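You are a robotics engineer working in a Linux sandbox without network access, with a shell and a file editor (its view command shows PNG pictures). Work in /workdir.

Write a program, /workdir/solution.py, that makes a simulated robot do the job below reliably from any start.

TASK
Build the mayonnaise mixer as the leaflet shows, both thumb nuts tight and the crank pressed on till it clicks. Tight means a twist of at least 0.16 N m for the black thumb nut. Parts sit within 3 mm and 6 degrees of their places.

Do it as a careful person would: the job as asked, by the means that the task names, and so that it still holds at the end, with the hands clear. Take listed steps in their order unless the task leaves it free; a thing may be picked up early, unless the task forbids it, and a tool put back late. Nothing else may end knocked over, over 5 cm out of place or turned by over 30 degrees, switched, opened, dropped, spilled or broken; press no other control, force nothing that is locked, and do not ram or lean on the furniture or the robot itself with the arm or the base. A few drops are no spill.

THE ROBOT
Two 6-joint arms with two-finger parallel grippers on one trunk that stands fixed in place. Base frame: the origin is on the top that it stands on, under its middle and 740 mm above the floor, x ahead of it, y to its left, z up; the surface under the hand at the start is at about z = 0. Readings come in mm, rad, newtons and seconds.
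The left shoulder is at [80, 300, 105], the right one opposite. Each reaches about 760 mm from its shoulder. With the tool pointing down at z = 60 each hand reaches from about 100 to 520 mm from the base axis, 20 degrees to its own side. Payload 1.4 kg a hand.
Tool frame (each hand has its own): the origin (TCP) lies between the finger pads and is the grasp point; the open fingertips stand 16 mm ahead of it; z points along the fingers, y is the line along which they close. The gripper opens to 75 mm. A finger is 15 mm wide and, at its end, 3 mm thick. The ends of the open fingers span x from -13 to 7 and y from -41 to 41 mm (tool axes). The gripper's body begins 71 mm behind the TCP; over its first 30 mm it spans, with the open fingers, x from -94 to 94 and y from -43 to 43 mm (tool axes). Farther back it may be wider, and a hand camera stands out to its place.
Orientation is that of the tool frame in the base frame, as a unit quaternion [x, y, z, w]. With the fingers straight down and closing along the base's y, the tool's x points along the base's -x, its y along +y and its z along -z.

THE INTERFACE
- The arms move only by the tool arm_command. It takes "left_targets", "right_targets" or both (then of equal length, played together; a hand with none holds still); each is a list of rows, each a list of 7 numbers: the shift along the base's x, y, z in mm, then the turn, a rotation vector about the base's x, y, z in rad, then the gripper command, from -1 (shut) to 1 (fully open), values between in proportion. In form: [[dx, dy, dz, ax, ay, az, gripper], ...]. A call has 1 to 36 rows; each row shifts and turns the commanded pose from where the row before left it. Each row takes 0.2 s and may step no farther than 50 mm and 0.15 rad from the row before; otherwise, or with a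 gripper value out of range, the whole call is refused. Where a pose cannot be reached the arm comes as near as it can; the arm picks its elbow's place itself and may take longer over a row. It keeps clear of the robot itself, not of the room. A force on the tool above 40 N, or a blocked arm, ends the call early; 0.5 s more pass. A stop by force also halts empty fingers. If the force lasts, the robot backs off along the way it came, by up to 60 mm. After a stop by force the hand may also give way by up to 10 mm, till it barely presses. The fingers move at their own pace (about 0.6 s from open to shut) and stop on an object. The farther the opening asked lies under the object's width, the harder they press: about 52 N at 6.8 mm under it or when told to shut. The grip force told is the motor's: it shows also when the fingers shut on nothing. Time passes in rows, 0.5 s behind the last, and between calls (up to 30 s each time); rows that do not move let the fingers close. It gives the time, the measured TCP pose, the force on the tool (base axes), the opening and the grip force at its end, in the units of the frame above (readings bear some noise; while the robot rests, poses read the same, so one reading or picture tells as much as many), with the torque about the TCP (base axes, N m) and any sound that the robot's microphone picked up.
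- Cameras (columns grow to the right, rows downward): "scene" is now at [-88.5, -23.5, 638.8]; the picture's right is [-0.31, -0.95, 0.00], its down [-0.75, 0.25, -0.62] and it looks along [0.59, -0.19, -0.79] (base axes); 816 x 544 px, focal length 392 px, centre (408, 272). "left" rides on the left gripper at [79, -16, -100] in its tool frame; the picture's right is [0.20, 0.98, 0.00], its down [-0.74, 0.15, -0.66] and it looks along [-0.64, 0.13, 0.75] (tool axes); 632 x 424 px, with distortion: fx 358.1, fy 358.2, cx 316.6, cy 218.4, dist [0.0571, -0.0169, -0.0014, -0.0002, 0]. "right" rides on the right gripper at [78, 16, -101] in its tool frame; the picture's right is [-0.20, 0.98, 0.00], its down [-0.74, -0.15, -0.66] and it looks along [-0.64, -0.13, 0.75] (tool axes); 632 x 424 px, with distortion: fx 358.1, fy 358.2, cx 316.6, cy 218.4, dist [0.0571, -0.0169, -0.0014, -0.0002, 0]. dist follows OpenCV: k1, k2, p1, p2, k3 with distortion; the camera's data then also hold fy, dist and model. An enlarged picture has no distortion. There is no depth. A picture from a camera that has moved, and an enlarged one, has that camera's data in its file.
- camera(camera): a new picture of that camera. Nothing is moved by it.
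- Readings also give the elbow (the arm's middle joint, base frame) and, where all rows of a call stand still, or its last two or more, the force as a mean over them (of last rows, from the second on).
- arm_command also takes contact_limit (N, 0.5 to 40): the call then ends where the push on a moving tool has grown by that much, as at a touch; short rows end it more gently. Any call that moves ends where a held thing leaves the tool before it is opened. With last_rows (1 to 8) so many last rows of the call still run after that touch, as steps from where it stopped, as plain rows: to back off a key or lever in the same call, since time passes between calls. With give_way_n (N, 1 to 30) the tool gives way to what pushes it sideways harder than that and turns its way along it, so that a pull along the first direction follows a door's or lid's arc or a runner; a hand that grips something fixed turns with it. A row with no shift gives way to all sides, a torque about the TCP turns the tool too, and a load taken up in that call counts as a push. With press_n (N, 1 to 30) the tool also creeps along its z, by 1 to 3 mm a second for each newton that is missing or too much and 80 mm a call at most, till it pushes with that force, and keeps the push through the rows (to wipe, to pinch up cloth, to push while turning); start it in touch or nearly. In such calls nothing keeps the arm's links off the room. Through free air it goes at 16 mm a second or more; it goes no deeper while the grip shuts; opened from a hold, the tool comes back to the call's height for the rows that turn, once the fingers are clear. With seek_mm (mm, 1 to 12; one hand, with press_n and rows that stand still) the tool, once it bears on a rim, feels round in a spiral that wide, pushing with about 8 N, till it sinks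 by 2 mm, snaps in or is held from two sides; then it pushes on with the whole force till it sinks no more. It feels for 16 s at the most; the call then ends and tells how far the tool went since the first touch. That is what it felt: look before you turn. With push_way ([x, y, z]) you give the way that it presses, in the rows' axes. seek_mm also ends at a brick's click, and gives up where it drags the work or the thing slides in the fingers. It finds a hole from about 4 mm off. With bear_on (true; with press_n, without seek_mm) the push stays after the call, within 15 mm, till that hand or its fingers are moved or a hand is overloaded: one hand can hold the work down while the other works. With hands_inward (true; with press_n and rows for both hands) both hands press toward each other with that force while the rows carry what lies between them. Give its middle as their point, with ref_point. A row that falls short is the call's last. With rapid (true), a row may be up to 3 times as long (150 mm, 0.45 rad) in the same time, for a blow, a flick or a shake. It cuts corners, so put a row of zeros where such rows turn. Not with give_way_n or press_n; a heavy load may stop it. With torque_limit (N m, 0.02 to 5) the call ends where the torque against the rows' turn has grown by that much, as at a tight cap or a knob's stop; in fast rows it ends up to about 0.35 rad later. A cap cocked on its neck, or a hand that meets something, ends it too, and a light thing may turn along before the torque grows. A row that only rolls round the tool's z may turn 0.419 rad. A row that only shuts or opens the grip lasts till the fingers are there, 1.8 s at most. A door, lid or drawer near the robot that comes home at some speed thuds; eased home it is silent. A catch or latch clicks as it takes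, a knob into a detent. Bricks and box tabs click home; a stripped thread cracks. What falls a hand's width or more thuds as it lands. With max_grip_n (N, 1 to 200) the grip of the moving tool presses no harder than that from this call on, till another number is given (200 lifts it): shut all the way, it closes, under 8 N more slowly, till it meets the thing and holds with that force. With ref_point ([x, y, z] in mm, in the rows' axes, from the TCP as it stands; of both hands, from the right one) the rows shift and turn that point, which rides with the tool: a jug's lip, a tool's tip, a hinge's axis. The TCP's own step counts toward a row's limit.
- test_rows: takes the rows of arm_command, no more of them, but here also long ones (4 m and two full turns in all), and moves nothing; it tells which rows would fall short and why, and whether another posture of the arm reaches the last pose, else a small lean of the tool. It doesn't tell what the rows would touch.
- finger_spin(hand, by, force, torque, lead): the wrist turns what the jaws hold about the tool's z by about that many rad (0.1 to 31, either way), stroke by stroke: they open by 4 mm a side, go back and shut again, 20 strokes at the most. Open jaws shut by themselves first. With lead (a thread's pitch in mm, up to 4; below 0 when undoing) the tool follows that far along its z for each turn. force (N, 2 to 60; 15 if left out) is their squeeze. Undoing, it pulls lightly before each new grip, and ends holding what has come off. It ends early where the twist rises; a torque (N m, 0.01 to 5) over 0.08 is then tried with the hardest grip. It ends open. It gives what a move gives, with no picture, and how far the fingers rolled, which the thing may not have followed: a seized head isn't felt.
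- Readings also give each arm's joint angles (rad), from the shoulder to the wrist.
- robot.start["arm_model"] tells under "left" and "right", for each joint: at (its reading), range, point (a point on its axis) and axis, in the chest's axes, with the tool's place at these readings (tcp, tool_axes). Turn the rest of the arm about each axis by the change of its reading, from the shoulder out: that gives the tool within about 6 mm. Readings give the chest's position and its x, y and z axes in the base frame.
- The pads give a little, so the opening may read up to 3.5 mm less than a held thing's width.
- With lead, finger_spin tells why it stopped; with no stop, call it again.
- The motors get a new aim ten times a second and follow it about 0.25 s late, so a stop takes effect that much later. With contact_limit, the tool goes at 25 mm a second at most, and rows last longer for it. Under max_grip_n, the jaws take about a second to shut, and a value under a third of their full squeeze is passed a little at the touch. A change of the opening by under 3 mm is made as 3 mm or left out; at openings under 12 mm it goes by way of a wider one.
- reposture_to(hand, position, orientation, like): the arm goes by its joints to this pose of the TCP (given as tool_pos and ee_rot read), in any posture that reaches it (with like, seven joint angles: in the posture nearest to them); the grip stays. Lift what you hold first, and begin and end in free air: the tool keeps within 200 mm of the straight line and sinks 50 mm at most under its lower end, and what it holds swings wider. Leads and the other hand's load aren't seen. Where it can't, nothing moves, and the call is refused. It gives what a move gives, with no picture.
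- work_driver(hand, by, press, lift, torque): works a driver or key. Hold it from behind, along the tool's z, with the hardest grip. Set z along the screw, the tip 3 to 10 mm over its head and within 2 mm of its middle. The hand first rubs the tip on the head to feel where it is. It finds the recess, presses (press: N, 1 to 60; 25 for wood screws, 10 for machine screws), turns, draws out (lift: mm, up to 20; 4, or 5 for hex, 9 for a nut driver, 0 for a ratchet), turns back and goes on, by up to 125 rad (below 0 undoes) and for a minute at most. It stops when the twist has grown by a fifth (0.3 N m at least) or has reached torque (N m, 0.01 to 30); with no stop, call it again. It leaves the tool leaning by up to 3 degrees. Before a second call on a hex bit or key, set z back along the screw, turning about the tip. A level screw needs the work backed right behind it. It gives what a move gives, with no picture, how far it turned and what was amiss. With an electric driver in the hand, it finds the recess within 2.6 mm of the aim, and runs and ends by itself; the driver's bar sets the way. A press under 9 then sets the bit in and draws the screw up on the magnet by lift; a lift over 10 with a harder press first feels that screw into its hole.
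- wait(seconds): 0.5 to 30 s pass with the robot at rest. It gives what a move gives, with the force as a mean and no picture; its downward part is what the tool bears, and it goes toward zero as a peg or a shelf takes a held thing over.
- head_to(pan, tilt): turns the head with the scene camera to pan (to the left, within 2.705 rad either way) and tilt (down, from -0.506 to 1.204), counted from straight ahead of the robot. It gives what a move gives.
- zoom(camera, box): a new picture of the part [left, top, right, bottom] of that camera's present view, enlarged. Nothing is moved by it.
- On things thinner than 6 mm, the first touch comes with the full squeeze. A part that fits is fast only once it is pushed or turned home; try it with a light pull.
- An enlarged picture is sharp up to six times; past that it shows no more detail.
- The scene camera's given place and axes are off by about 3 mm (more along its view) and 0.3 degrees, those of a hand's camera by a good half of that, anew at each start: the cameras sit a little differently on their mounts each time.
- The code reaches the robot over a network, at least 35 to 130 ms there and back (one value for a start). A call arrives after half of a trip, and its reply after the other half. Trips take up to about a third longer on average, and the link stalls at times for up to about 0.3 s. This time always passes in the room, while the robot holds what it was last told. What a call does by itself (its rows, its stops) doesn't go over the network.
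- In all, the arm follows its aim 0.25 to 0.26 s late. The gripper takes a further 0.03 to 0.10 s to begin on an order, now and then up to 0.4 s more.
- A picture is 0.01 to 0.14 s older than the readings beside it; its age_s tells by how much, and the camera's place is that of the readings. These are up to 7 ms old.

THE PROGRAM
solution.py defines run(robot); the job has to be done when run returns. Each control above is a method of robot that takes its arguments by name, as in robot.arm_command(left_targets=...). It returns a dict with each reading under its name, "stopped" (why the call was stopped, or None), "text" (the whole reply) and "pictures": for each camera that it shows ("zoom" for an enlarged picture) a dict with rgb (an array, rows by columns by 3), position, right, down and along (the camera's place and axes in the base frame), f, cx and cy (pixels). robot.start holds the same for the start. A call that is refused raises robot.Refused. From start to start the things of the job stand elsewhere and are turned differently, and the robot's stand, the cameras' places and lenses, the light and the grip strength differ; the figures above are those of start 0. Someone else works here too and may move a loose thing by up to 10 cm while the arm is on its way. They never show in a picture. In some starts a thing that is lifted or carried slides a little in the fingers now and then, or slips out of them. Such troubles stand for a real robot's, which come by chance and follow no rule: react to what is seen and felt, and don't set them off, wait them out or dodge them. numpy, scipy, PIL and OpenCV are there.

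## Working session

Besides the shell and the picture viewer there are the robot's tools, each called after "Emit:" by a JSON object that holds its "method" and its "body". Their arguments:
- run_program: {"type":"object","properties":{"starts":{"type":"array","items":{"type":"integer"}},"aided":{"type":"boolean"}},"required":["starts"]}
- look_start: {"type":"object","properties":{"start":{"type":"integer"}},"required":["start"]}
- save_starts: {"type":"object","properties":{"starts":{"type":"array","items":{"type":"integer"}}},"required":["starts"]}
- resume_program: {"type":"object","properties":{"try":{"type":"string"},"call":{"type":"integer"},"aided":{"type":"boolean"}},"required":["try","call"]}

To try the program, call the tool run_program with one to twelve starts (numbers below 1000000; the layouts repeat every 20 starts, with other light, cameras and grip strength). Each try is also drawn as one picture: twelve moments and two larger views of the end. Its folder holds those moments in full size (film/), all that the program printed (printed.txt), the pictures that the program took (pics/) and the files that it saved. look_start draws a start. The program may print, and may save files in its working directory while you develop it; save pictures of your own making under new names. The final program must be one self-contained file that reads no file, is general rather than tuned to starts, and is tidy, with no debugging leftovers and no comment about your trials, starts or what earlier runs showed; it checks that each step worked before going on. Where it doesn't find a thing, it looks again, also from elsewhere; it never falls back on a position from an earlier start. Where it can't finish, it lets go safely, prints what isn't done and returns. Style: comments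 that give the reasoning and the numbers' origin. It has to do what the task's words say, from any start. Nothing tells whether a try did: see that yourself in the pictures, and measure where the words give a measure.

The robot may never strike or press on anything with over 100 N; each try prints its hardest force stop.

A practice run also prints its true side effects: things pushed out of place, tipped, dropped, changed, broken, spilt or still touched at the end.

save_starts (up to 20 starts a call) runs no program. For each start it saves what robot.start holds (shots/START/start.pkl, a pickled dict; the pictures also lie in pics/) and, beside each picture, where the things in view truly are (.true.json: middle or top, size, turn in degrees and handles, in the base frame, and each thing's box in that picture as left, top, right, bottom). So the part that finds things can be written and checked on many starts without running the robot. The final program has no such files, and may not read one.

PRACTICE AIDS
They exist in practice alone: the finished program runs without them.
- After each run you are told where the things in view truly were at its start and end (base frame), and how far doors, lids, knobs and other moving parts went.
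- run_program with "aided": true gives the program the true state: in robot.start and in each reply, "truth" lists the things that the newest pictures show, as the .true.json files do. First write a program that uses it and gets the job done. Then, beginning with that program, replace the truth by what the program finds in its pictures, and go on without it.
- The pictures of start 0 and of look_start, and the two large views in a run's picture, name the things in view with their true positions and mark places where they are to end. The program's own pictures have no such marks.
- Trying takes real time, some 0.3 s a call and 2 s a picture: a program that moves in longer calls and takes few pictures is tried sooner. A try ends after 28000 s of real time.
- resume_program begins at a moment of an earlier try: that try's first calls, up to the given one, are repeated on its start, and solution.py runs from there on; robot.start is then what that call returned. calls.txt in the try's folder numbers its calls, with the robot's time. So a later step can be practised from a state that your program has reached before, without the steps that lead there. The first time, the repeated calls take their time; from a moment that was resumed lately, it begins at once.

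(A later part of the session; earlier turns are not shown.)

View /workdir/runs/002_start0/pics/001_zoom.png

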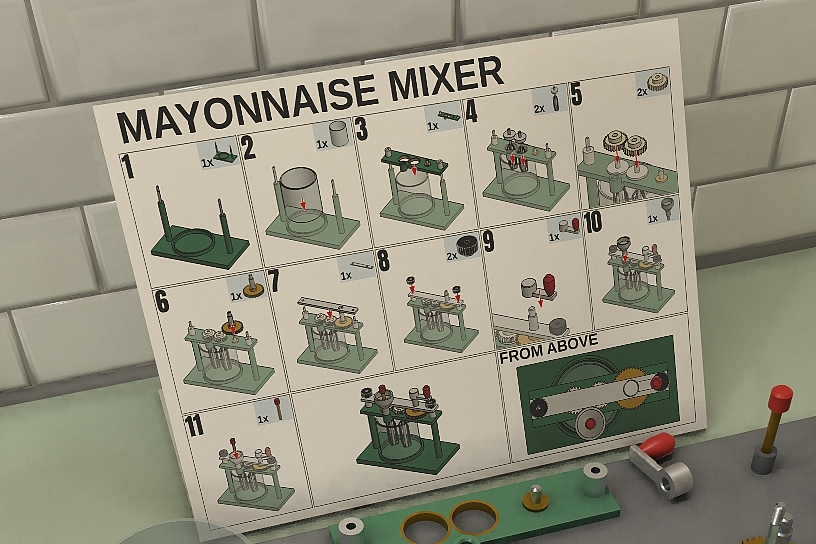

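View /workdir/runs/002_start0/pics/002_zoom.png

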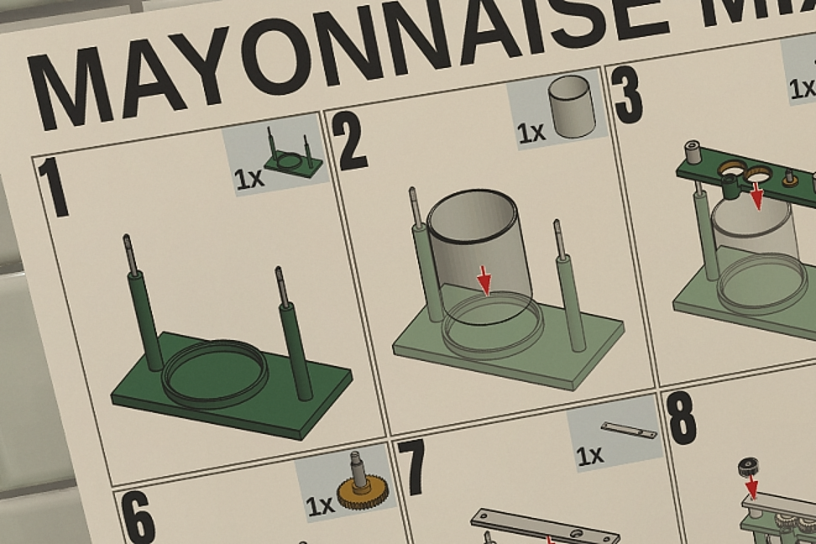

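View /workdir/runs/002_start0/pics/003_zoom.png

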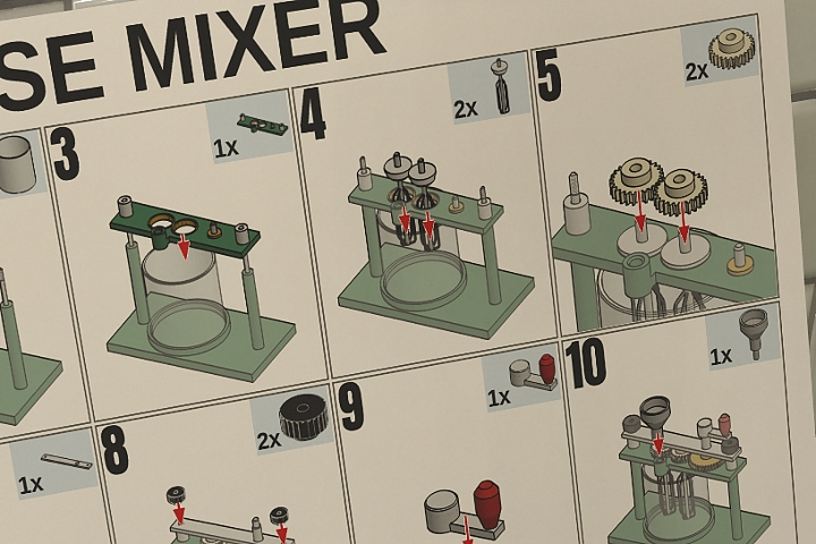

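View /workdir/runs/002_start0/pics/004_zoom.png

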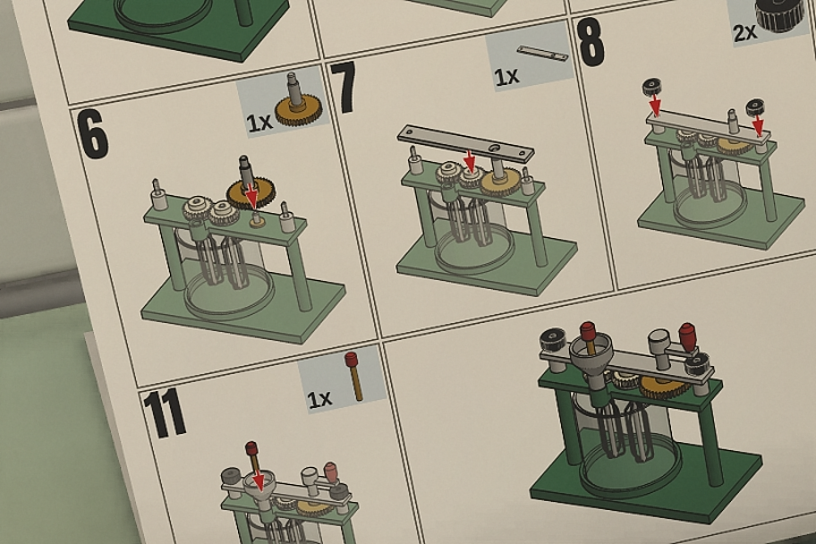

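View /workdir/runs/002_start0/pics/005_zoom.png

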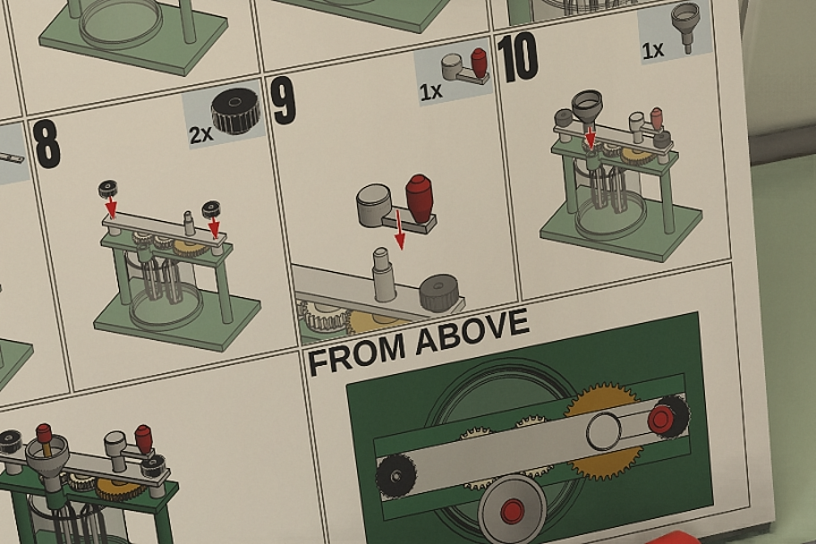

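View /workdir/runs/002_start0/pics/007_zoom.png

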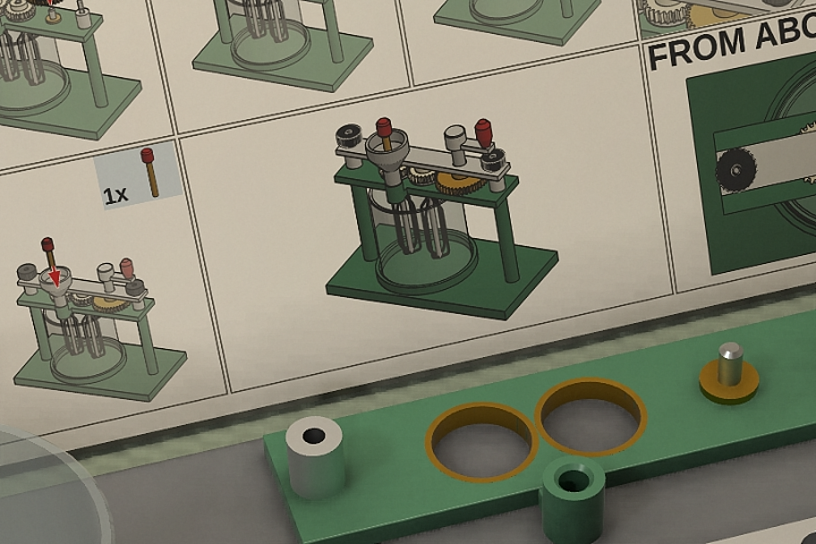

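View /workdir/runs/002_start0/pics/008_zoom.png

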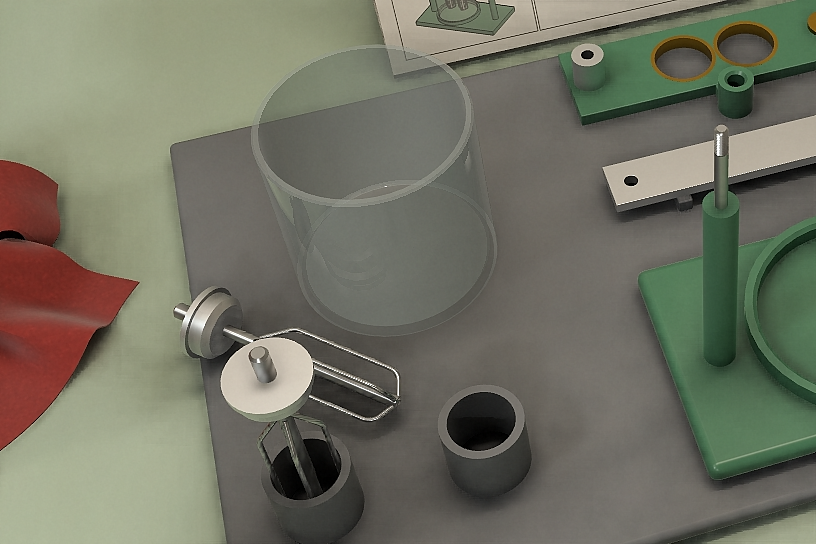

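View /workdir/runs/002_start0/pics/010_zoom.png

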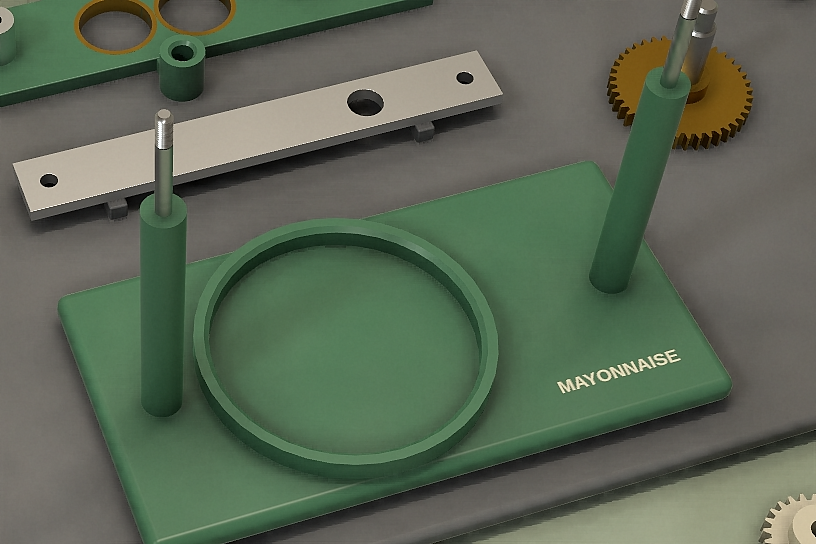

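View /workdir/runs/002_start0/pics/011_zoom.png

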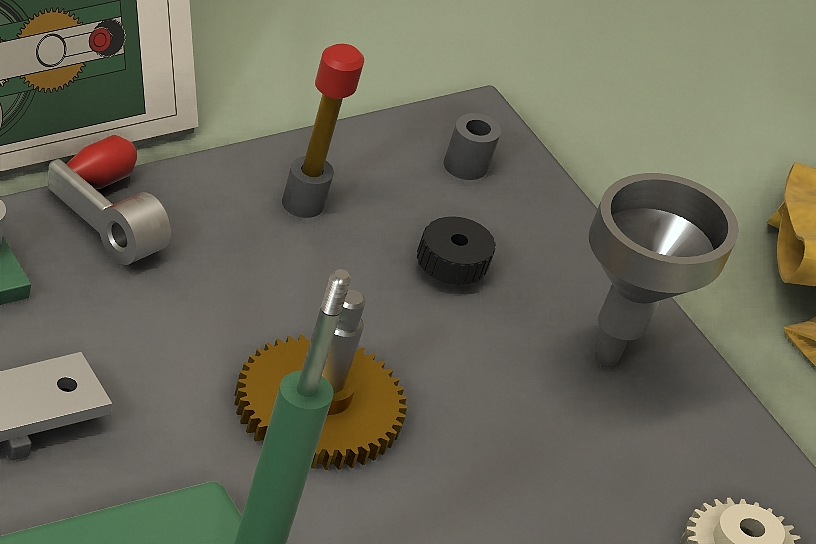

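View /workdir/runs/002_start0/film.png

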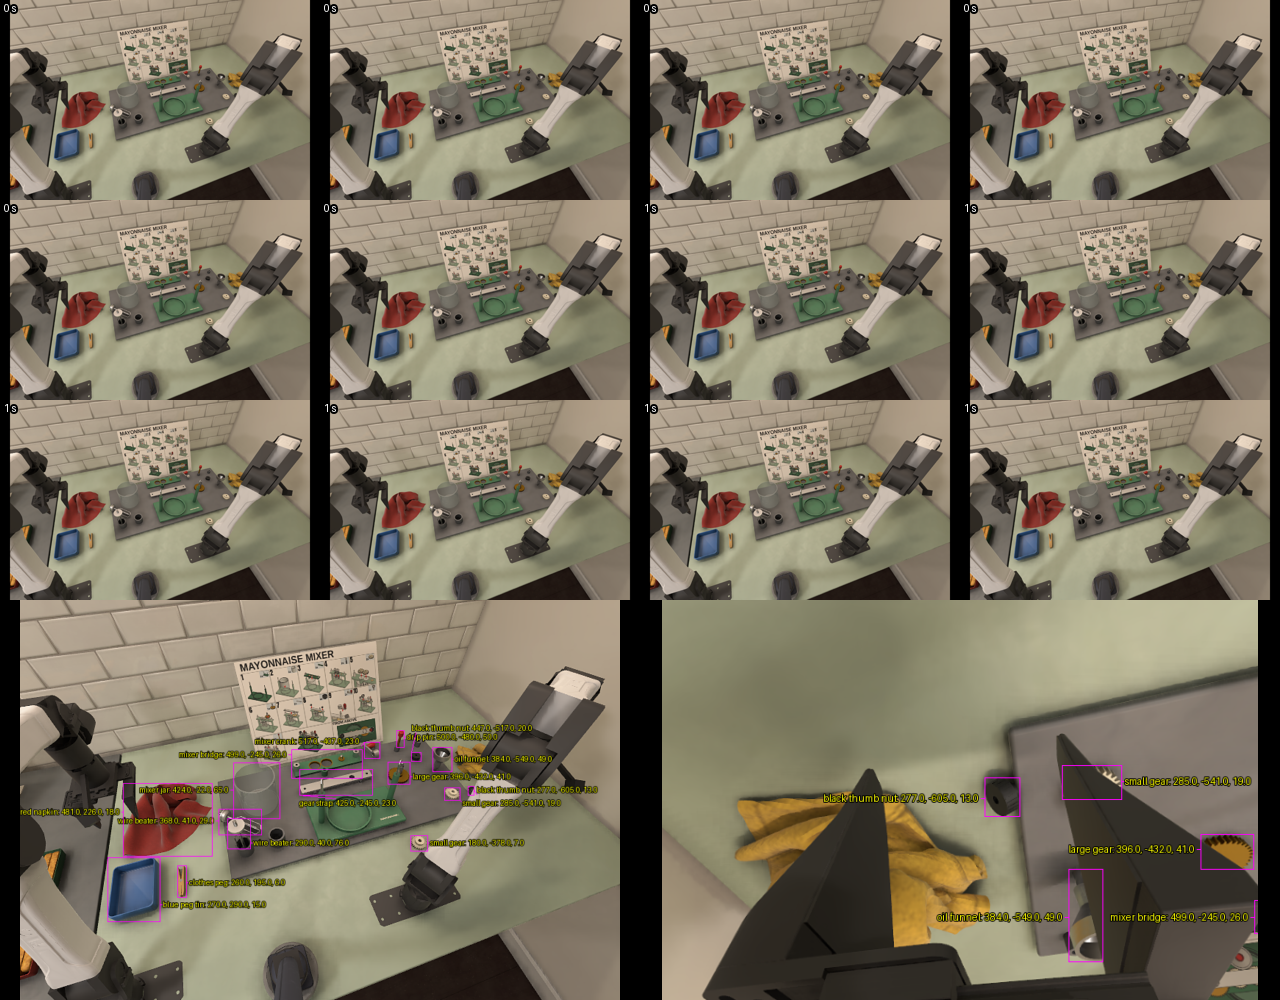

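```bash
cd /workdir; cat > /tmp/a.py <<'EOF'
import json,pickle,numpy as np
from PIL import Image, ImageDraw
for s in range(20):
    st=pickle.load(open(f'shots/{s}/start.pkl','rb'))
    T={}
    for c in ['scene','left','right']:
        for t in json.load(open(f'shots/{s}/pics/000_{c}.true.json'))['things']:
            T[(t['name'],tuple(t.get('centre',[])))]=t
    print('---',s,st['left_tool_pos'],st['right_tool_pos'],st['head pan, tilt'],st['pictures']['scene']['position'],st['pictures']['scene']['f'])
    print('; '.join(f"{t['name'].split()[-1] if 'gear'!=t['name'].split()[-1] else t['name'][:2]+'g'} {[int(x) for x in t['centre']]} y{t.get('yaw',0):.0f} t{t.get('tilt')}" for t in T.values()))
for k in range(5):
    im=Image.new('RGB',(816*2,544*2))
    for i in range(4):
        st=pickle.load(open(f'shots/{k*4+i}/start.pkl','rb'))
        a=Image.fromarray(st['pictures']['scene']['rgb']); ImageDraw.Draw(a).text((5,5),str(k*4+i),fill='red')
        im.paste(a,(816*(i%2),544*(i//2)))
    im.save(f'/tmp/sheet{k}.jpg',quality=90)
EOF
python3 /tmp/a.py
```

```text
--- 0 [399.0, 293.0, 114.9] [186.1, -628.3, 116.7] [-0.318, 0.904] [-88.5 -23.5 638.8] 392.2
jar [424, -22, 65] y27 t0; bridge [499, -245, 26] y-90 t0; beater [290, 40, 76] y-90 t0; smg [285, -541, 19] y-51 t0; beater [368, 41, 29] y-43 t88; smg [180, -378, 7] y-60 t0; lag [396, -432, 41] y38 t0; strap [425, -245, 23] y-90 t0; funnel [384, -549, 49] y66 t0; pin [500, -480, 50] y-90 t0; nut [277, -605, 13] y117 t59; nut [447, -517, 20] y-174 t0; crank [517, -407, 23] y12 t89; napkin [481, 226, 18] y0 tNone; tin [270, 290, 15] y-90 t0; peg [260, 195, 6] y-90 t0
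--- 1 [398.8, 292.6, 114.0] [186.6, -627.5, 116.7] [-0.347, 0.862] [-87.1 -26.4 642. ] 363.9
jar [530, 31, 65] y97 t0; bridge [499, -245, 26] y-90 t0; beater [369, 5, 76] y94 t0; smg [270, -415, 19] y-90 t0; beater [412, -95, 76] y10 t0; smg [208, -450, 13] y110 t22; lag [350, -440, 41] y-90 t0; strap [425, -245, 23] y-90 t0; funnel [446, -522, 49] y116 t0; pin [500, -480, 50] y-90 t0; nut [264, -528, 20] y-54 t0; nut [330, -520, 20] y-103 t0; crank [435, -423, 23] y157 t89; napkin [481, 226, 18] y0 tNone; tin [270, 290, 15] y-90 t0; peg [260, 195, 6] y-90 t0
--- 2 [400.3, 293.5, 114.9] [187.2, -627.8, 116.5] [-0.311, 0.74] [-80.7 -25.5 651.8] 343.5
jar [469, 35, 65] y-115 t0; bridge [499, -245, 26] y-90 t0; beater [340, 35, 76] y-121 t0; smg [325, -603, 15] y173 t33; beater [290, -40, 76] y-90 t0; smg [198, -398, 7] y87 t0; lag [356, -462, 41] y8 t0; strap [425, -245, 23] y-90 t0; funnel [446, -539, 49] y19 t0; pin [500, -480, 50] y-90 t0; nut [277, -500, 20] y-96 t0; nut [423, -398, 20] y106 t0; crank [488, -416, 23] y53 t89; napkin [481, 226, 18] y0 tNone; tin [270, 290, 15] y-90 t0; peg [260, 195, 6] y-90 t0
--- 3 [398.7, 291.5, 106.7] [185.7, -625.3, 115.8] [-0.536, 0.782] [-90.  -41.7 648.4] 353.1
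jar [424, 21, 65] y-70 t0; bridge [499, -245, 26] y-90 t0; beater [290, 40, 76] y-90 t0; smg [193, -406, 7] y-84 t0; beater [485, -96, 76] y31 t0; smg [271, -445, 19] y40 t0; lag [497, -410, 41] y131 t0; strap [425, -245, 23] y-90 t0; funnel [435, -518, 49] y32 t0; pin [500, -480, 50] y-90 t0; nut [207, -458, 8] y-129 t0; nut [410, -451, 20] y111 t0; crank [339, -489, 23] y-76 t89; napkin [481, 226, 18] y0 tNone; tin [270, 290, 15] y-90 t0; peg [260, 195, 6] y-90 t0
--- 4 [398.0, 293.0, 114.1] [188.0, -627.9, 115.2] [-0.356, 0.92] [-90.2 -26.  637.6] 396.7
jar [420, 11, 65] y-144 t0; bridge [499, -245, 26] y-90 t0; beater [290, 40, 76] y-90 t0; smg [200, -383, 7] y-141 t0; beater [290, -40, 76] y-90 t0; smg [301, -489, 19] y-90 t0; lag [364, -429, 41] y174 t0; strap [425, -245, 23] y-90 t0; funnel [484, -552, 49] y149 t0; pin [500, -480, 50] y-90 t0; nut [247, -447, 20] y178 t0; nut [400, -527, 20] y-41 t0; crank [477, -416, 23] y-140 t89; napkin [481, 226, 18] y0 tNone; tin [270, 290, 15] y-90 t0; peg [260, 195, 6] y-90 t0
--- 5 [396.1, 292.4, 123.5] [188.6, -629.5, 115.9] [-0.625, 0.787] [-94.  -47.5 648. ] 327.0
jar [403, -22, 65] y23 t0; bridge [499, -245, 26] y-90 t0; beater [290, 40, 76] y-90 t0; smg [218, -424, 16] y63 t38; beater [290, -40, 76] y-90 t0; smg [270, -485, 19] y-90 t0; lag [341, -420, 41] y-100 t0; strap [425, -245, 23] y-90 t0; funnel [412, -564, 49] y-18 t0; pin [500, -480, 50] y-90 t0; nut [287, -562, 20] y-69 t0; nut [335, -555, 20] y-90 t0; crank [444, -446, 23] y-99 t89; napkin [481, 226, 18] y0 tNone; tin [270, 290, 15] y-90 t0; peg [260, 195, 6] y-90 t0
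--- 6 [398.3, 292.1, 114.5] [188.0, -627.5, 115.0] [-0.195, 0.756] [-78.9 -16.1 650.4] 316.9
jar [488, -14, 65] y-169 t0; bridge [499, -245, 26] y-90 t0; beater [354, 15, 76] y109 t0; smg [205, -452, 7] y169 t0; beater [290, -40, 76] y-90 t0; smg [306, -602, 16] y-168 t37; lag [350, -440, 41] y-90 t0; strap [425, -245, 23] y-90 t0; funnel [532, -561, 49] y-63 t0; pin [500, -480, 50] y-90 t0; nut [321, -503, 20] y75 t0; nut [384, -513, 20] y172 t0; crank [493, -380, 23] y-161 t89; napkin [481, 226, 18] y0 tNone; tin [270, 290, 15] y-90 t0; peg [260, 195, 6] y-90 t0
--- 7 [399.9, 292.5, 119.4] [159.0, -537.3, 124.6] [-0.223, 0.703] [-77.3 -18.8 654.8] 354.0
jar [455, 0, 65] y-90 t0; bridge [499, -245, 26] y-90 t0; beater [351, -17, 76] y-58 t0; smg [193, -459, 7] y-34 t0; beater [351, -86, 76] y97 t0; smg [294, -558, 19] y-122 t0; lag [349, -461, 41] y-139 t0; strap [425, -245, 23] y-90 t0; funnel [515, -540, 49] y-179 t0; pin [500, -480, 50] y-90 t0; nut [271, -434, 20] y-70 t0; nut [512, -432, 20] y129 t0; crank [445, -493, 23] y42 t89; napkin [481, 226, 18] y0 tNone; tin [270, 290, 15] y-90 t0; peg [260, 195, 6] y-90 t0
--- 8 [398.9, 292.4, 107.0] [187.7, -627.1, 116.4] [-0.518, 0.927] [-95.7 -36.7 637.1] 318.4
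jar [414, 45, 65] y-177 t0; bridge [499, -245, 26] y-90 t0; beater [290, 40, 76] y-90 t0; smg [219, -410, 16] y101 t40; beater [322, -29, 76] y30 t0; smg [305, -483, 19] y-7 t0; lag [378, -450, 41] y-45 t0; strap [425, -245, 23] y-90 t0; funnel [445, -540, 49] y110 t0; pin [500, -480, 50] y-90 t0; nut [283, -589, 20] y31 t0; nut [377, -536, 20] y154 t0; crank [494, -399, 23] y-133 t89; napkin [481, 226, 18] y0 tNone; tin [270, 290, 15] y-90 t0; peg [260, 195, 6] y-90 t0
--- 9 [400.0, 293.4, 113.8] [186.5, -626.0, 116.1] [-0.358, 0.799] [-84.5 -28.3 646.9] 307.0
jar [426, 17, 65] y-178 t0; bridge [449, -245, 26] y-90 t0; beater [352, -98, 76] y11 t0; beater [276, -13, 76] y168 t0; smg [202, -473, 19] y102 t0; lag [300, -440, 41] y-90 t0; strap [375, -245, 23] y-90 t0; funnel [454, -394, 49] y174 t0; pin [450, -480, 50] y-90 t0; nut [236, -555, 20] y-126 t0; nut [379, -551, 20] y162 t0; crank [382, -476, 23] y37 t89; napkin [431, 226, 18] y0 tNone; t-shirt [291, -732, 32] y0 tNone; tin [220, 290, 15] y-90 t0; peg [210, 195, 6] y-90 t0
--- 10 [400.3, 293.3, 114.9] [187.8, -627.4, 115.8] [-0.26, 0.852] [-84.5 -20.  642.8] 416.7
jar [463, 20, 65] y169 t0; bridge [499, -245, 26] y-90 t0; beater [290, 40, 76] y-90 t0; smg [185, -385, 7] y114 t0; beater [350, -54, 76] y84 t0; smg [204, -464, 7] y-48 t0; lag [350, -440, 41] y-90 t0; strap [425, -245, 23] y-90 t0; funnel [468, -400, 49] y-136 t0; pin [500, -480, 50] y-90 t0; nut [270, -555, 20] y-90 t0; nut [529, -554, 20] y-36 t0; crank [430, -539, 23] y-106 t89; napkin [481, 226, 18] y0 tNone; tin [270, 290, 15] y-90 t0; peg [260, 195, 6] y-90 t0
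--- 11 [399.8, 293.1, 114.3] [187.2, -627.4, 115.6] [-0.33, 0.843] [-85.7 -25.5 643.4] 327.2
jar [417, 19, 65] y-33 t0; bridge [499, -245, 26] y-90 t0; beater [290, 40, 76] y-90 t0; smg [318, -601, 16] y47 t39; beater [471, -101, 76] y-115 t0; smg [194, -407, 7] y60 t0; lag [336, -421, 41] y169 t0; strap [425, -245, 23] y-90 t0; funnel [332, -518, 49] y11 t0; pin [500, -480, 50] y-90 t0; nut [250, -563, 20] y17 t0; nut [442, -532, 20] y53 t0; crank [420, -450, 23] y93 t89; napkin [481, 226, 18] y0 tNone; tin [270, 290, 15] y-90 t0; peg [260, 195, 6] y-90 t0
--- 12 [398.3, 292.6, 115.1] [186.1, -627.2, 116.3] [-0.3, 0.916] [-87.6 -22.4 636.3] 342.7
jar [488, 15, 65] y-89 t0; bridge [499, -231, 26] y-93 t0; beater [360, -76, 76] y98 t0; smg [270, -415, 19] y-90 t0; beater [293, -5, 76] y71 t0; smg [281, -517, 19] y-155 t0; lag [366, -485, 41] y-162 t0; strap [425, -245, 23] y-90 t0; funnel [500, -555, 49] y-90 t0; pin [500, -480, 50] y-90 t0; nut [216, -404, 13] y99 t59; nut [362, -405, 20] y-79 t0; crank [424, -391, 23] y-161 t89; napkin [481, 226, 18] y0 tNone; tin [270, 290, 15] y-90 t0; peg [260, 195, 6] y-90 t0
--- 13 [399.3, 292.5, 115.0] [187.6, -630.1, 115.2] [-0.41, 0.813] [-86.7 -31.8 645.7] 347.2
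jar [455, 0, 65] y-90 t0; bridge [499, -245, 26] y-90 t0; beater [345, 54, 76] y28 t0; smg [174, -436, 7] y37 t0; beater [354, -20, 76] y153 t0; smg [257, -464, 19] y4 t0; lag [348, -499, 41] y89 t0; strap [425, -245, 23] y-90 t0; funnel [470, -543, 49] y53 t0; pin [500, -480, 50] y-90 t0; nut [270, -555, 20] y-90 t0; nut [475, -386, 20] y-27 t0; crank [438, -450, 23] y-109 t89; napkin [481, 226, 18] y0 tNone; tin [270, 290, 15] y-90 t0; peg [260, 195, 6] y-90 t0
--- 14 [398.8, 293.0, 115.2] [187.5, -627.5, 116.6] [-0.438, 0.932] [-93.2 -31.2 636.6] 311.4
jar [440, 23, 65] y127 t0; bridge [499, -245, 26] y-90 t0; beater [323, 21, 76] y163 t0; smg [200, -450, 7] y-160 t0; beater [290, -40, 76] y-90 t0; smg [279, -539, 19] y-14 t0; lag [350, -440, 41] y-90 t0; strap [425, -245, 23] y-90 t0; funnel [406, -556, 49] y-9 t0; pin [500, -480, 50] y-90 t0; nut [258, -604, 12] y-120 t56; nut [328, -501, 20] y89 t0; crank [444, -408, 23] y-113 t89; napkin [481, 226, 18] y0 tNone; tin [270, 290, 15] y-90 t0; peg [260, 195, 6] y-90 t0
--- 15 [400.0, 292.1, 115.3] [187.3, -627.4, 116.2] [-0.284, 1.03] [-95.  -19.  629.7] 313.2
jar [415, -4, 65] y-67 t0; bridge [499, -245, 26] y-90 t0; beater [290, 40, 76] y-90 t0; smg [211, -424, 14] y71 t25; beater [290, -40, 76] y-90 t0; smg [264, -541, 19] y-113 t0; lag [393, -435, 41] y79 t0; strap [425, -245, 23] y-90 t0; funnel [513, -557, 49] y-36 t0; pin [500, -480, 50] y-90 t0; nut [272, -604, 12] y-122 t57; nut [337, -522, 20] y124 t0; crank [404, -514, 23] y-20 t89; napkin [481, 226, 18] y0 tNone; tin [270, 290, 15] y-90 t0; peg [260, 195, 6] y-90 t0
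--- 16 [400.6, 292.0, 115.8] [188.5, -629.9, 115.4] [-0.496, 0.784] [-88.4 -38.7 648.1] 406.5
jar [412, 11, 65] y147 t0; bridge [499, -245, 26] y-90 t0; beater [290, 40, 76] y-90 t0; smg [179, -409, 7] y122 t0; beater [290, -40, 76] y-90 t0; smg [250, -450, 19] y-47 t0; lag [346, -469, 41] y-94 t0; strap [425, -245, 23] y-90 t0; funnel [455, -543, 49] y169 t0; pin [500, -480, 50] y-90 t0; nut [256, -606, 11] y80 t25; nut [352, -534, 20] y152 t0; crank [503, -406, 23] y52 t89; napkin [481, 226, 18] y0 tNone; tin [270, 290, 15] y-90 t0; t-shirt [341, -732, 32] y0 tNone
--- 17 [398.1, 292.1, 114.9] [187.0, -627.2, 116.7] [-0.553, 0.897] [-95.6 -39.8 639.3] 343.5
jar [403, -42, 65] y-48 t0; bridge [499, -245, 26] y-90 t0; beater [290, 40, 76] y-90 t0; smg [247, -429, 19] y52 t0; beater [290, -40, 76] y-90 t0; smg [258, -518, 19] y-160 t0; lag [409, -430, 41] y167 t0; strap [425, -245, 23] y-90 t0; funnel [500, -555, 49] y-90 t0; pin [500, -480, 50] y-90 t0; nut [191, -422, 8] y72 t0; nut [334, -524, 20] y109 t0; crank [413, -513, 23] y86 t89; napkin [481, 226, 18] y0 tNone; tin [270, 290, 15] y-90 t0; peg [260, 195, 6] y-90 t0
--- 18 [399.7, 293.7, 115.9] [187.1, -628.7, 115.8] [-0.548, 1.018] [-101.5  -35.7  630.5] 331.6
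jar [520, 37, 65] y-80 t0; bridge [499, -245, 26] y-90 t0; beater [365, 28, 76] y60 t0; smg [204, -447, 7] y155 t0; beater [290, -40, 76] y-90 t0; smg [279, -465, 19] y178 t0; lag [369, -454, 41] y158 t0; strap [425, -245, 23] y-90 t0; funnel [500, -555, 49] y-90 t0; pin [500, -480, 50] y-90 t0; nut [310, -572, 20] y100 t0; nut [414, -561, 20] y-163 t0; crank [459, -453, 23] y75 t89; napkin [481, 226, 18] y0 tNone; tin [270, 290, 15] y-90 t0; peg [260, 195, 6] y-90 t0
--- 19 [399.6, 292.0, 114.7] [187.7, -628.3, 117.0] [-0.358, 0.93] [-90.9 -25.9 636.8] 386.9
jar [392, 8, 65] y-2 t0; bridge [499, -245, 26] y-90 t0; beater [290, 40, 76] y-90 t0; smg [239, -412, 19] y125 t0; beater [461, -83, 76] y-178 t0; smg [183, -447, 7] y176 t0; lag [355, -489, 41] y-136 t0; strap [425, -245, 23] y-90 t0; funnel [442, -498, 49] y-171 t0; pin [500, -480, 50] y-90 t0; nut [277, -534, 20] y69 t0; nut [335, -555, 20] y-90 t0; crank [456, -428, 23] y-35 t89; napkin [481, 226, 18] y0 tNone; tin [270, 290, 15] y-90 t0; peg [260, 195, 6] y-90 t0
```

View /tmp/sheet0.jpg

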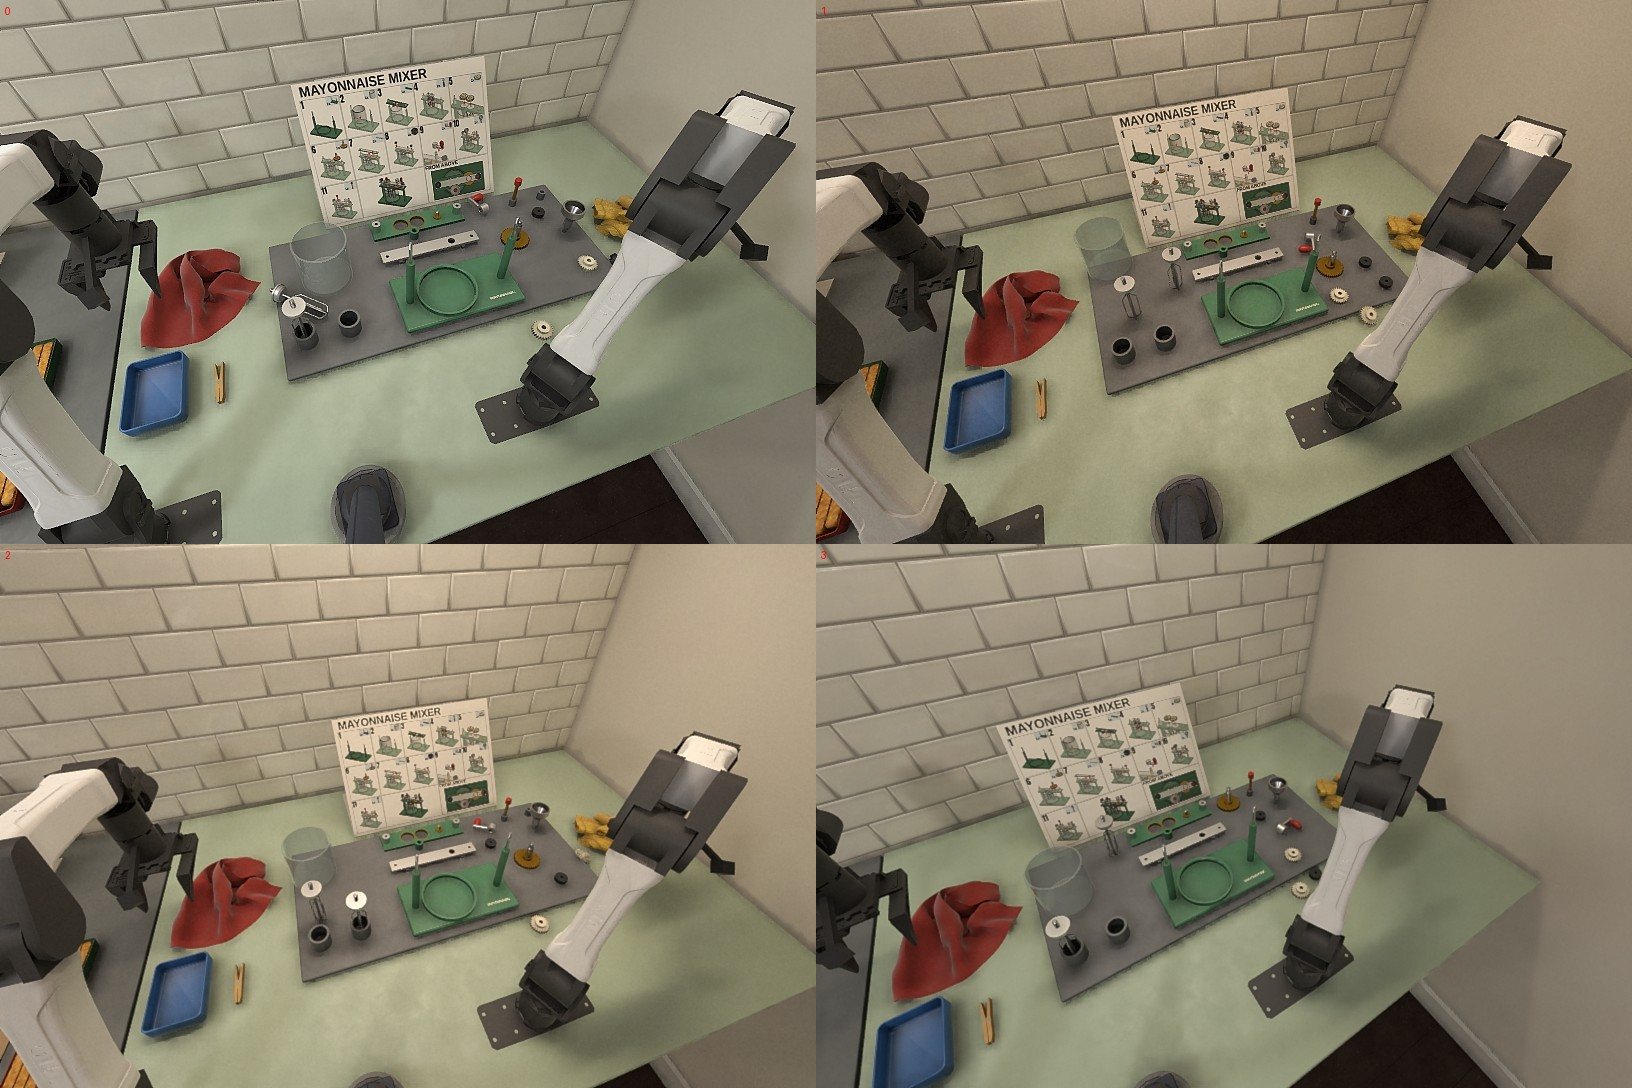

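View /tmp/sheet2.jpg

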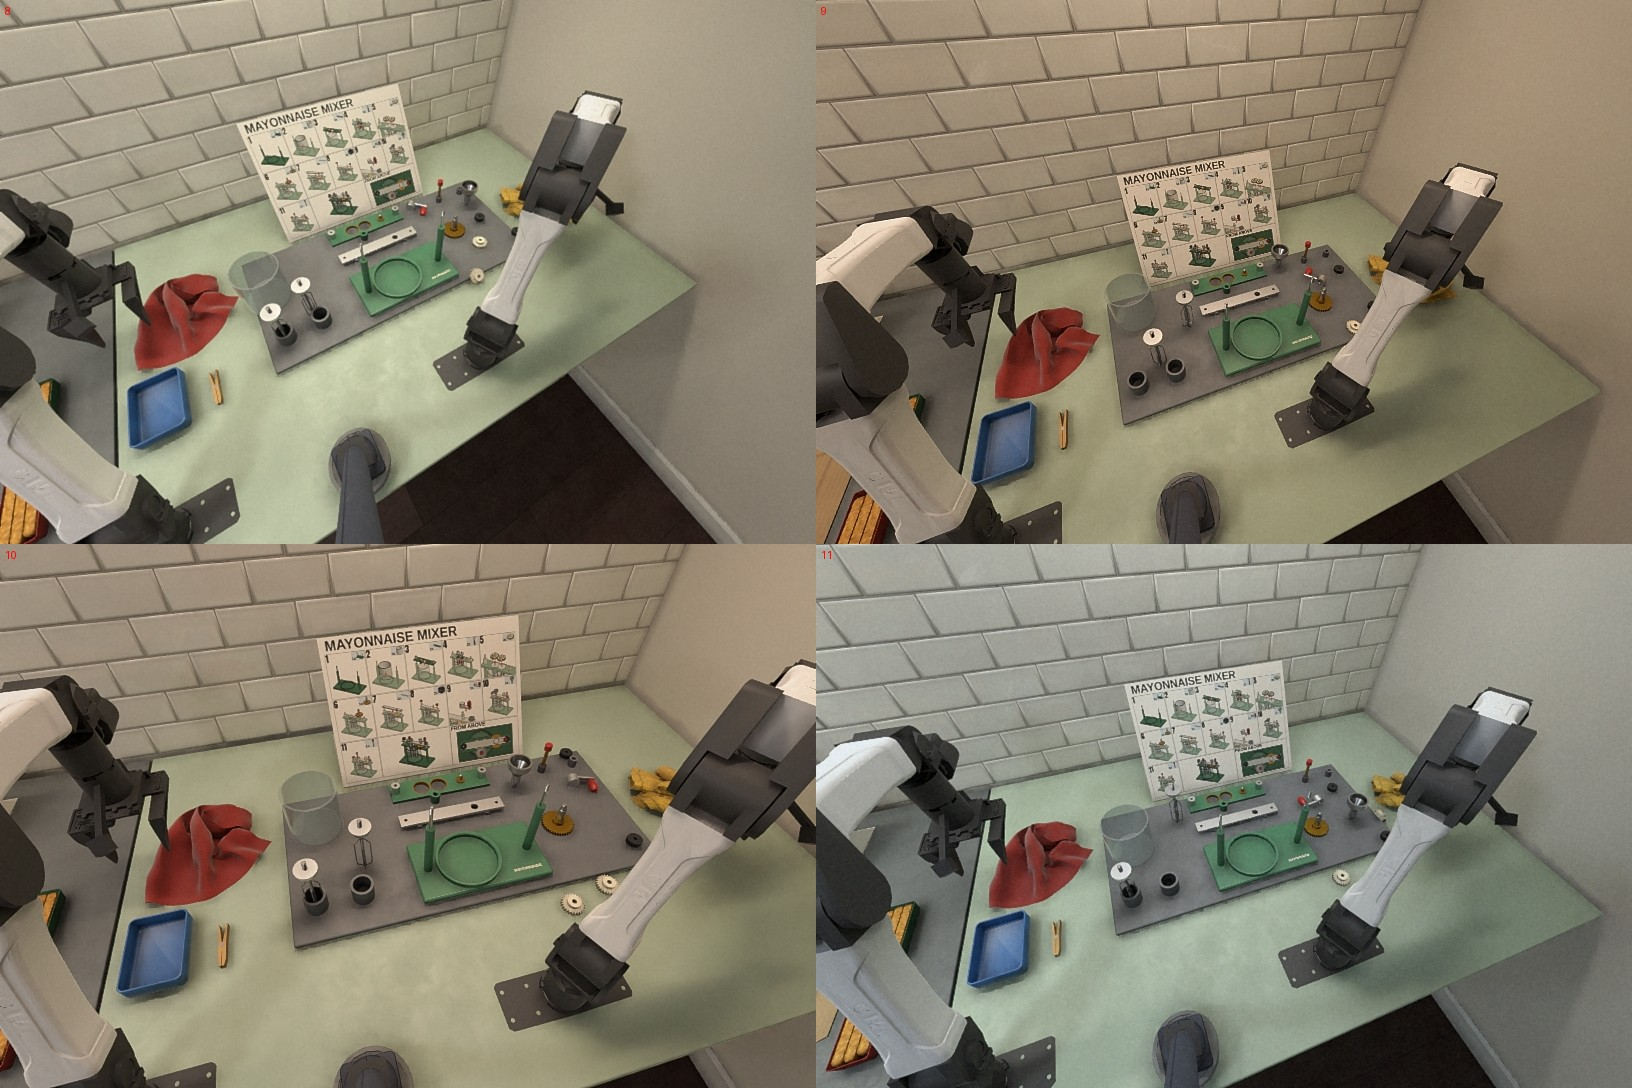

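```bash
mkdir -p /workdir/dev && cd /workdir/dev; cat > kin0.py <<'EOF'
import pickle,numpy as np
from scipy.spatial.transform import Rotation as Rot
from scipy.optimize import least_squares
st=pickle.load(open('../shots/0/start.pkl','rb'))
class Arm:
    def __init__(s,st,h):
        m=st['arm_model'][h]; k=[0,1,3,4,5,6]
        s.at=np.array(m['at'])[k]; s.rng=np.array(m['range'])[k]
        s.p=np.array(m['point'])[k]+st['chest position']; s.a=np.array(m['axis'])[k]; s.a/=np.linalg.norm(s.a,axis=1)[:,None]
        s.tcp=np.array(m['tcp'])+st['chest position']; s.R=np.array(m['tool_axes']).T
    def fk(s,q):
        p=s.tcp.copy();R=s.R.copy()
        for i in range(5,-1,-1):
            r=Rot.from_rotvec(s.a[i]*(q[i]-s.at[i])).as_matrix()
            p=s.p[i]+r@(p-s.p[i]);R=r@R
        return p,R
    def ik(s,p,R,q0=None):
        def f(q):
            a,B=s.fk(q); return np.r_[a-p,20*Rot.from_matrix(B@R.T).as_rotvec()]
        r=least_squares(f,np.clip(s.at if q0 is None else q0,s.rng[:,0]+1e-3,s.rng[:,1]-1e-3),bounds=s.rng.T)
        return r.x,np.linalg.norm(r.fun[:3]),np.degrees(np.linalg.norm(r.fun[3:])/20)
if __name__=='__main__':
    for h in ['left','right']:
        A=Arm(st,h); print(h,A.rng, A.fk(A.at), Rot.from_quat(st[h+'_ee_rot']).as_matrix())
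        p,R=A.fk(np.array([0,0,np.pi/2,0,np.pi/2,0])); print(p,R)
    A=Arm(st,'right'); D=np.diag([-1.,1,-1])
    for z in [20,60,120,150,170,180,190,200,220,250,280,320]:
        print(z,[f"{r}:{A.ik(np.array([60+r,-300,z]),D)[2]:.0f}" for r in [100,130,160,200,230,260,300,350,400,450,500,550,600]])
EOF
python3 kin0.py
```

```text
left [[-2.58309  3.01942]
 [-1.53589  2.05949]
 [ 0.03491  3.05433]
 [-1.53589  1.53589]
 [ 0.03491  3.10669]
 [-2.05949  2.05949]] (array([398.9, 293.4, 115.1]), array([[-1.000e+00, -1.000e-02,  8.000e-04],
       [-1.000e-02,  9.998e-01, -1.770e-02],
       [-6.000e-04, -1.770e-02, -9.998e-01]])) [[-9.99950005e-01 -9.99894011e-03  8.99904610e-05]
 [-9.99894011e-03  9.99788022e-01 -1.79980922e-02]
 [ 8.99904610e-05 -1.79980922e-02 -9.99838017e-01]]
[565.23253448 300.16513154 385.27682602] [[ 6.36916144e-05  1.59198440e-04  9.99956966e-01]
 [ 1.64777983e-05  1.00000665e+00 -1.67190812e-04]
 [-1.00005018e+00  3.86785346e-06  8.68017632e-05]]
right [[-2.58309  3.01942]
 [-1.53589  2.05949]
 [ 0.03491  3.05433]
 [-1.53589  1.53589]
 [ 0.03491  3.10669]
 [-2.05949  2.05949]] (array([ 186.2, -628. ,  116.7]), array([[-0.9998,  0.0191, -0.0116],
       [ 0.019 ,  0.9998,  0.0081],
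       [ 0.0117,  0.0079, -0.9999]])) [[-0.99972804  0.02004495 -0.01191819]
 [ 0.01994897  0.99976804  0.00811877]
 [ 0.01207816  0.0078788  -0.99989602]]
[ 565.33917156 -299.82176182  385.19086561] [[ 7.63267796e-05  9.74828924e-06  1.00000009e+00]
 [ 1.27070942e-04  1.00001362e+00 -3.21410255e-05]
 [-1.00004895e+00  1.34616827e-04  2.35715483e-05]]
20 ['100:0', '130:0', '160:0', '200:0', '230:0', '260:0', '300:0', '350:0', '400:0', '450:0', '500:8', '550:19', '600:30']
60 ['100:0', '130:0', '160:0', '200:0', '230:0', '260:0', '300:0', '350:0', '400:0', '450:1', '500:11', '550:22', '600:33']
120 ['100:0', '130:0', '160:0', '200:0', '230:0', '260:0', '300:0', '350:0', '400:1', '450:9', '500:18', '550:28', '600:39']
150 ['100:0', '130:0', '160:0', '200:0', '230:0', '260:0', '300:0', '350:0', '400:6', '450:13', '500:22', '550:32', '600:42']
170 ['100:10', '130:3', '160:0', '200:0', '230:0', '260:0', '300:0', '350:4', '400:9', '450:16', '500:25', '550:35', '600:44']
180 ['100:14', '130:7', '160:3', '200:0', '230:0', '260:1', '300:2', '350:6', '400:11', '450:17', '500:26', '550:36', '600:46']
190 ['100:18', '130:10', '160:6', '200:3', '230:3', '260:3', '300:5', '350:8', '400:13', '450:19', '500:28', '550:37', '600:47']
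200 ['100:21', '130:14', '160:9', '200:6', '230:5', '260:6', '300:7', '350:10', '400:15', '450:21', '500:29', '550:39', '600:48']
220 ['100:28', '130:20', '160:16', '200:12', '230:11', '260:10', '300:11', '350:14', '400:18', '450:24', '500:32', '550:42', '600:51']
250 ['100:36', '130:29', '160:24', '200:20', '230:18', '260:17', '300:18', '350:20', '400:24', '450:29', '500:37', '550:46', '600:55']
280 ['100:42', '130:36', '160:31', '200:27', '230:25', '260:24', '300:24', '350:26', '400:29', '450:35', '500:43', '550:51', '600:60']
320 ['100:50', '130:45', '160:40', '200:36', '230:34', '260:33', '300:33', '350:34', '400:37', '450:43', '500:50', '550:58', '600:66']
```

```bash
cd /workdir; cat > solution.py <<'EOF'
import numpy as np, time, os, sys
from scipy.spatial.transform import Rotation as Rot
def run(robot):
    print(os.getcwd(), os.cpu_count(), os.listdir('.'), sys.path[:2], os.path.exists('/workdir/dev'))
    t=time.time()
    r=robot.zoom(camera='scene',box=[20,170,200,320]); print(time.time()-t, r.keys(), r['pictures']['zoom'].keys())
    r=robot.arm_command(right_targets=[[0,0,40,0,0,0,1]]*2); print(time.time()-t, r['text'], r.keys(), r.get('pictures',{}).keys())
    r=robot.test_rows(right_targets=[[100,300,0,0,0,0,1],[0,0,30,0,0,0,1],[0,0,30,0,0,0,1]]); print(time.time()-t, r)
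    r=robot.wait(seconds=10); print(time.time()-t, r['text'])
    r=robot.arm_command(left_targets=[[-10,-20,15,0,0,0.15,1]]*10); print(time.time()-t, r['text'])
    r=robot.camera(camera='scene'); print(time.time()-t, r['text'])
    r=robot.camera(camera='left'); print(time.time()-t, r['text'])
    r=robot.zoom(camera='left',box=[200,100,450,300]); print(time.time()-t, r['text'], {k:v for k,v in r['pictures']['zoom'].items() if k!='rgb'}, r['pictures']['zoom']['rgb'].shape)
    r=robot.arm_command(left_targets=[[0,0,0,0,0,0,-1]]*1); print(time.time()-t, r['text'])
    r=robot.camera(camera='left'); print(time.time()-t, r['text'])
    r=robot.head_to(pan=0.25,tilt=0.9); print(time.time()-t, r['text'], r.get('pictures',{}).keys())
    r=robot.zoom(camera='scene',box=[258,122,558,322]); print(time.time()-t, r['text'])
    r=robot.zoom(camera='scene',box=[258,122,558,222]); print(time.time()-t, r['text'], r['pictures']['zoom']['rgb'].shape)
    r=robot.zoom(camera='scene',box=[258,122,308,222]); print(time.time()-t, r['text'], r['pictures']['zoom']['rgb'].shape)
EOF
```

```text
(no output)
```

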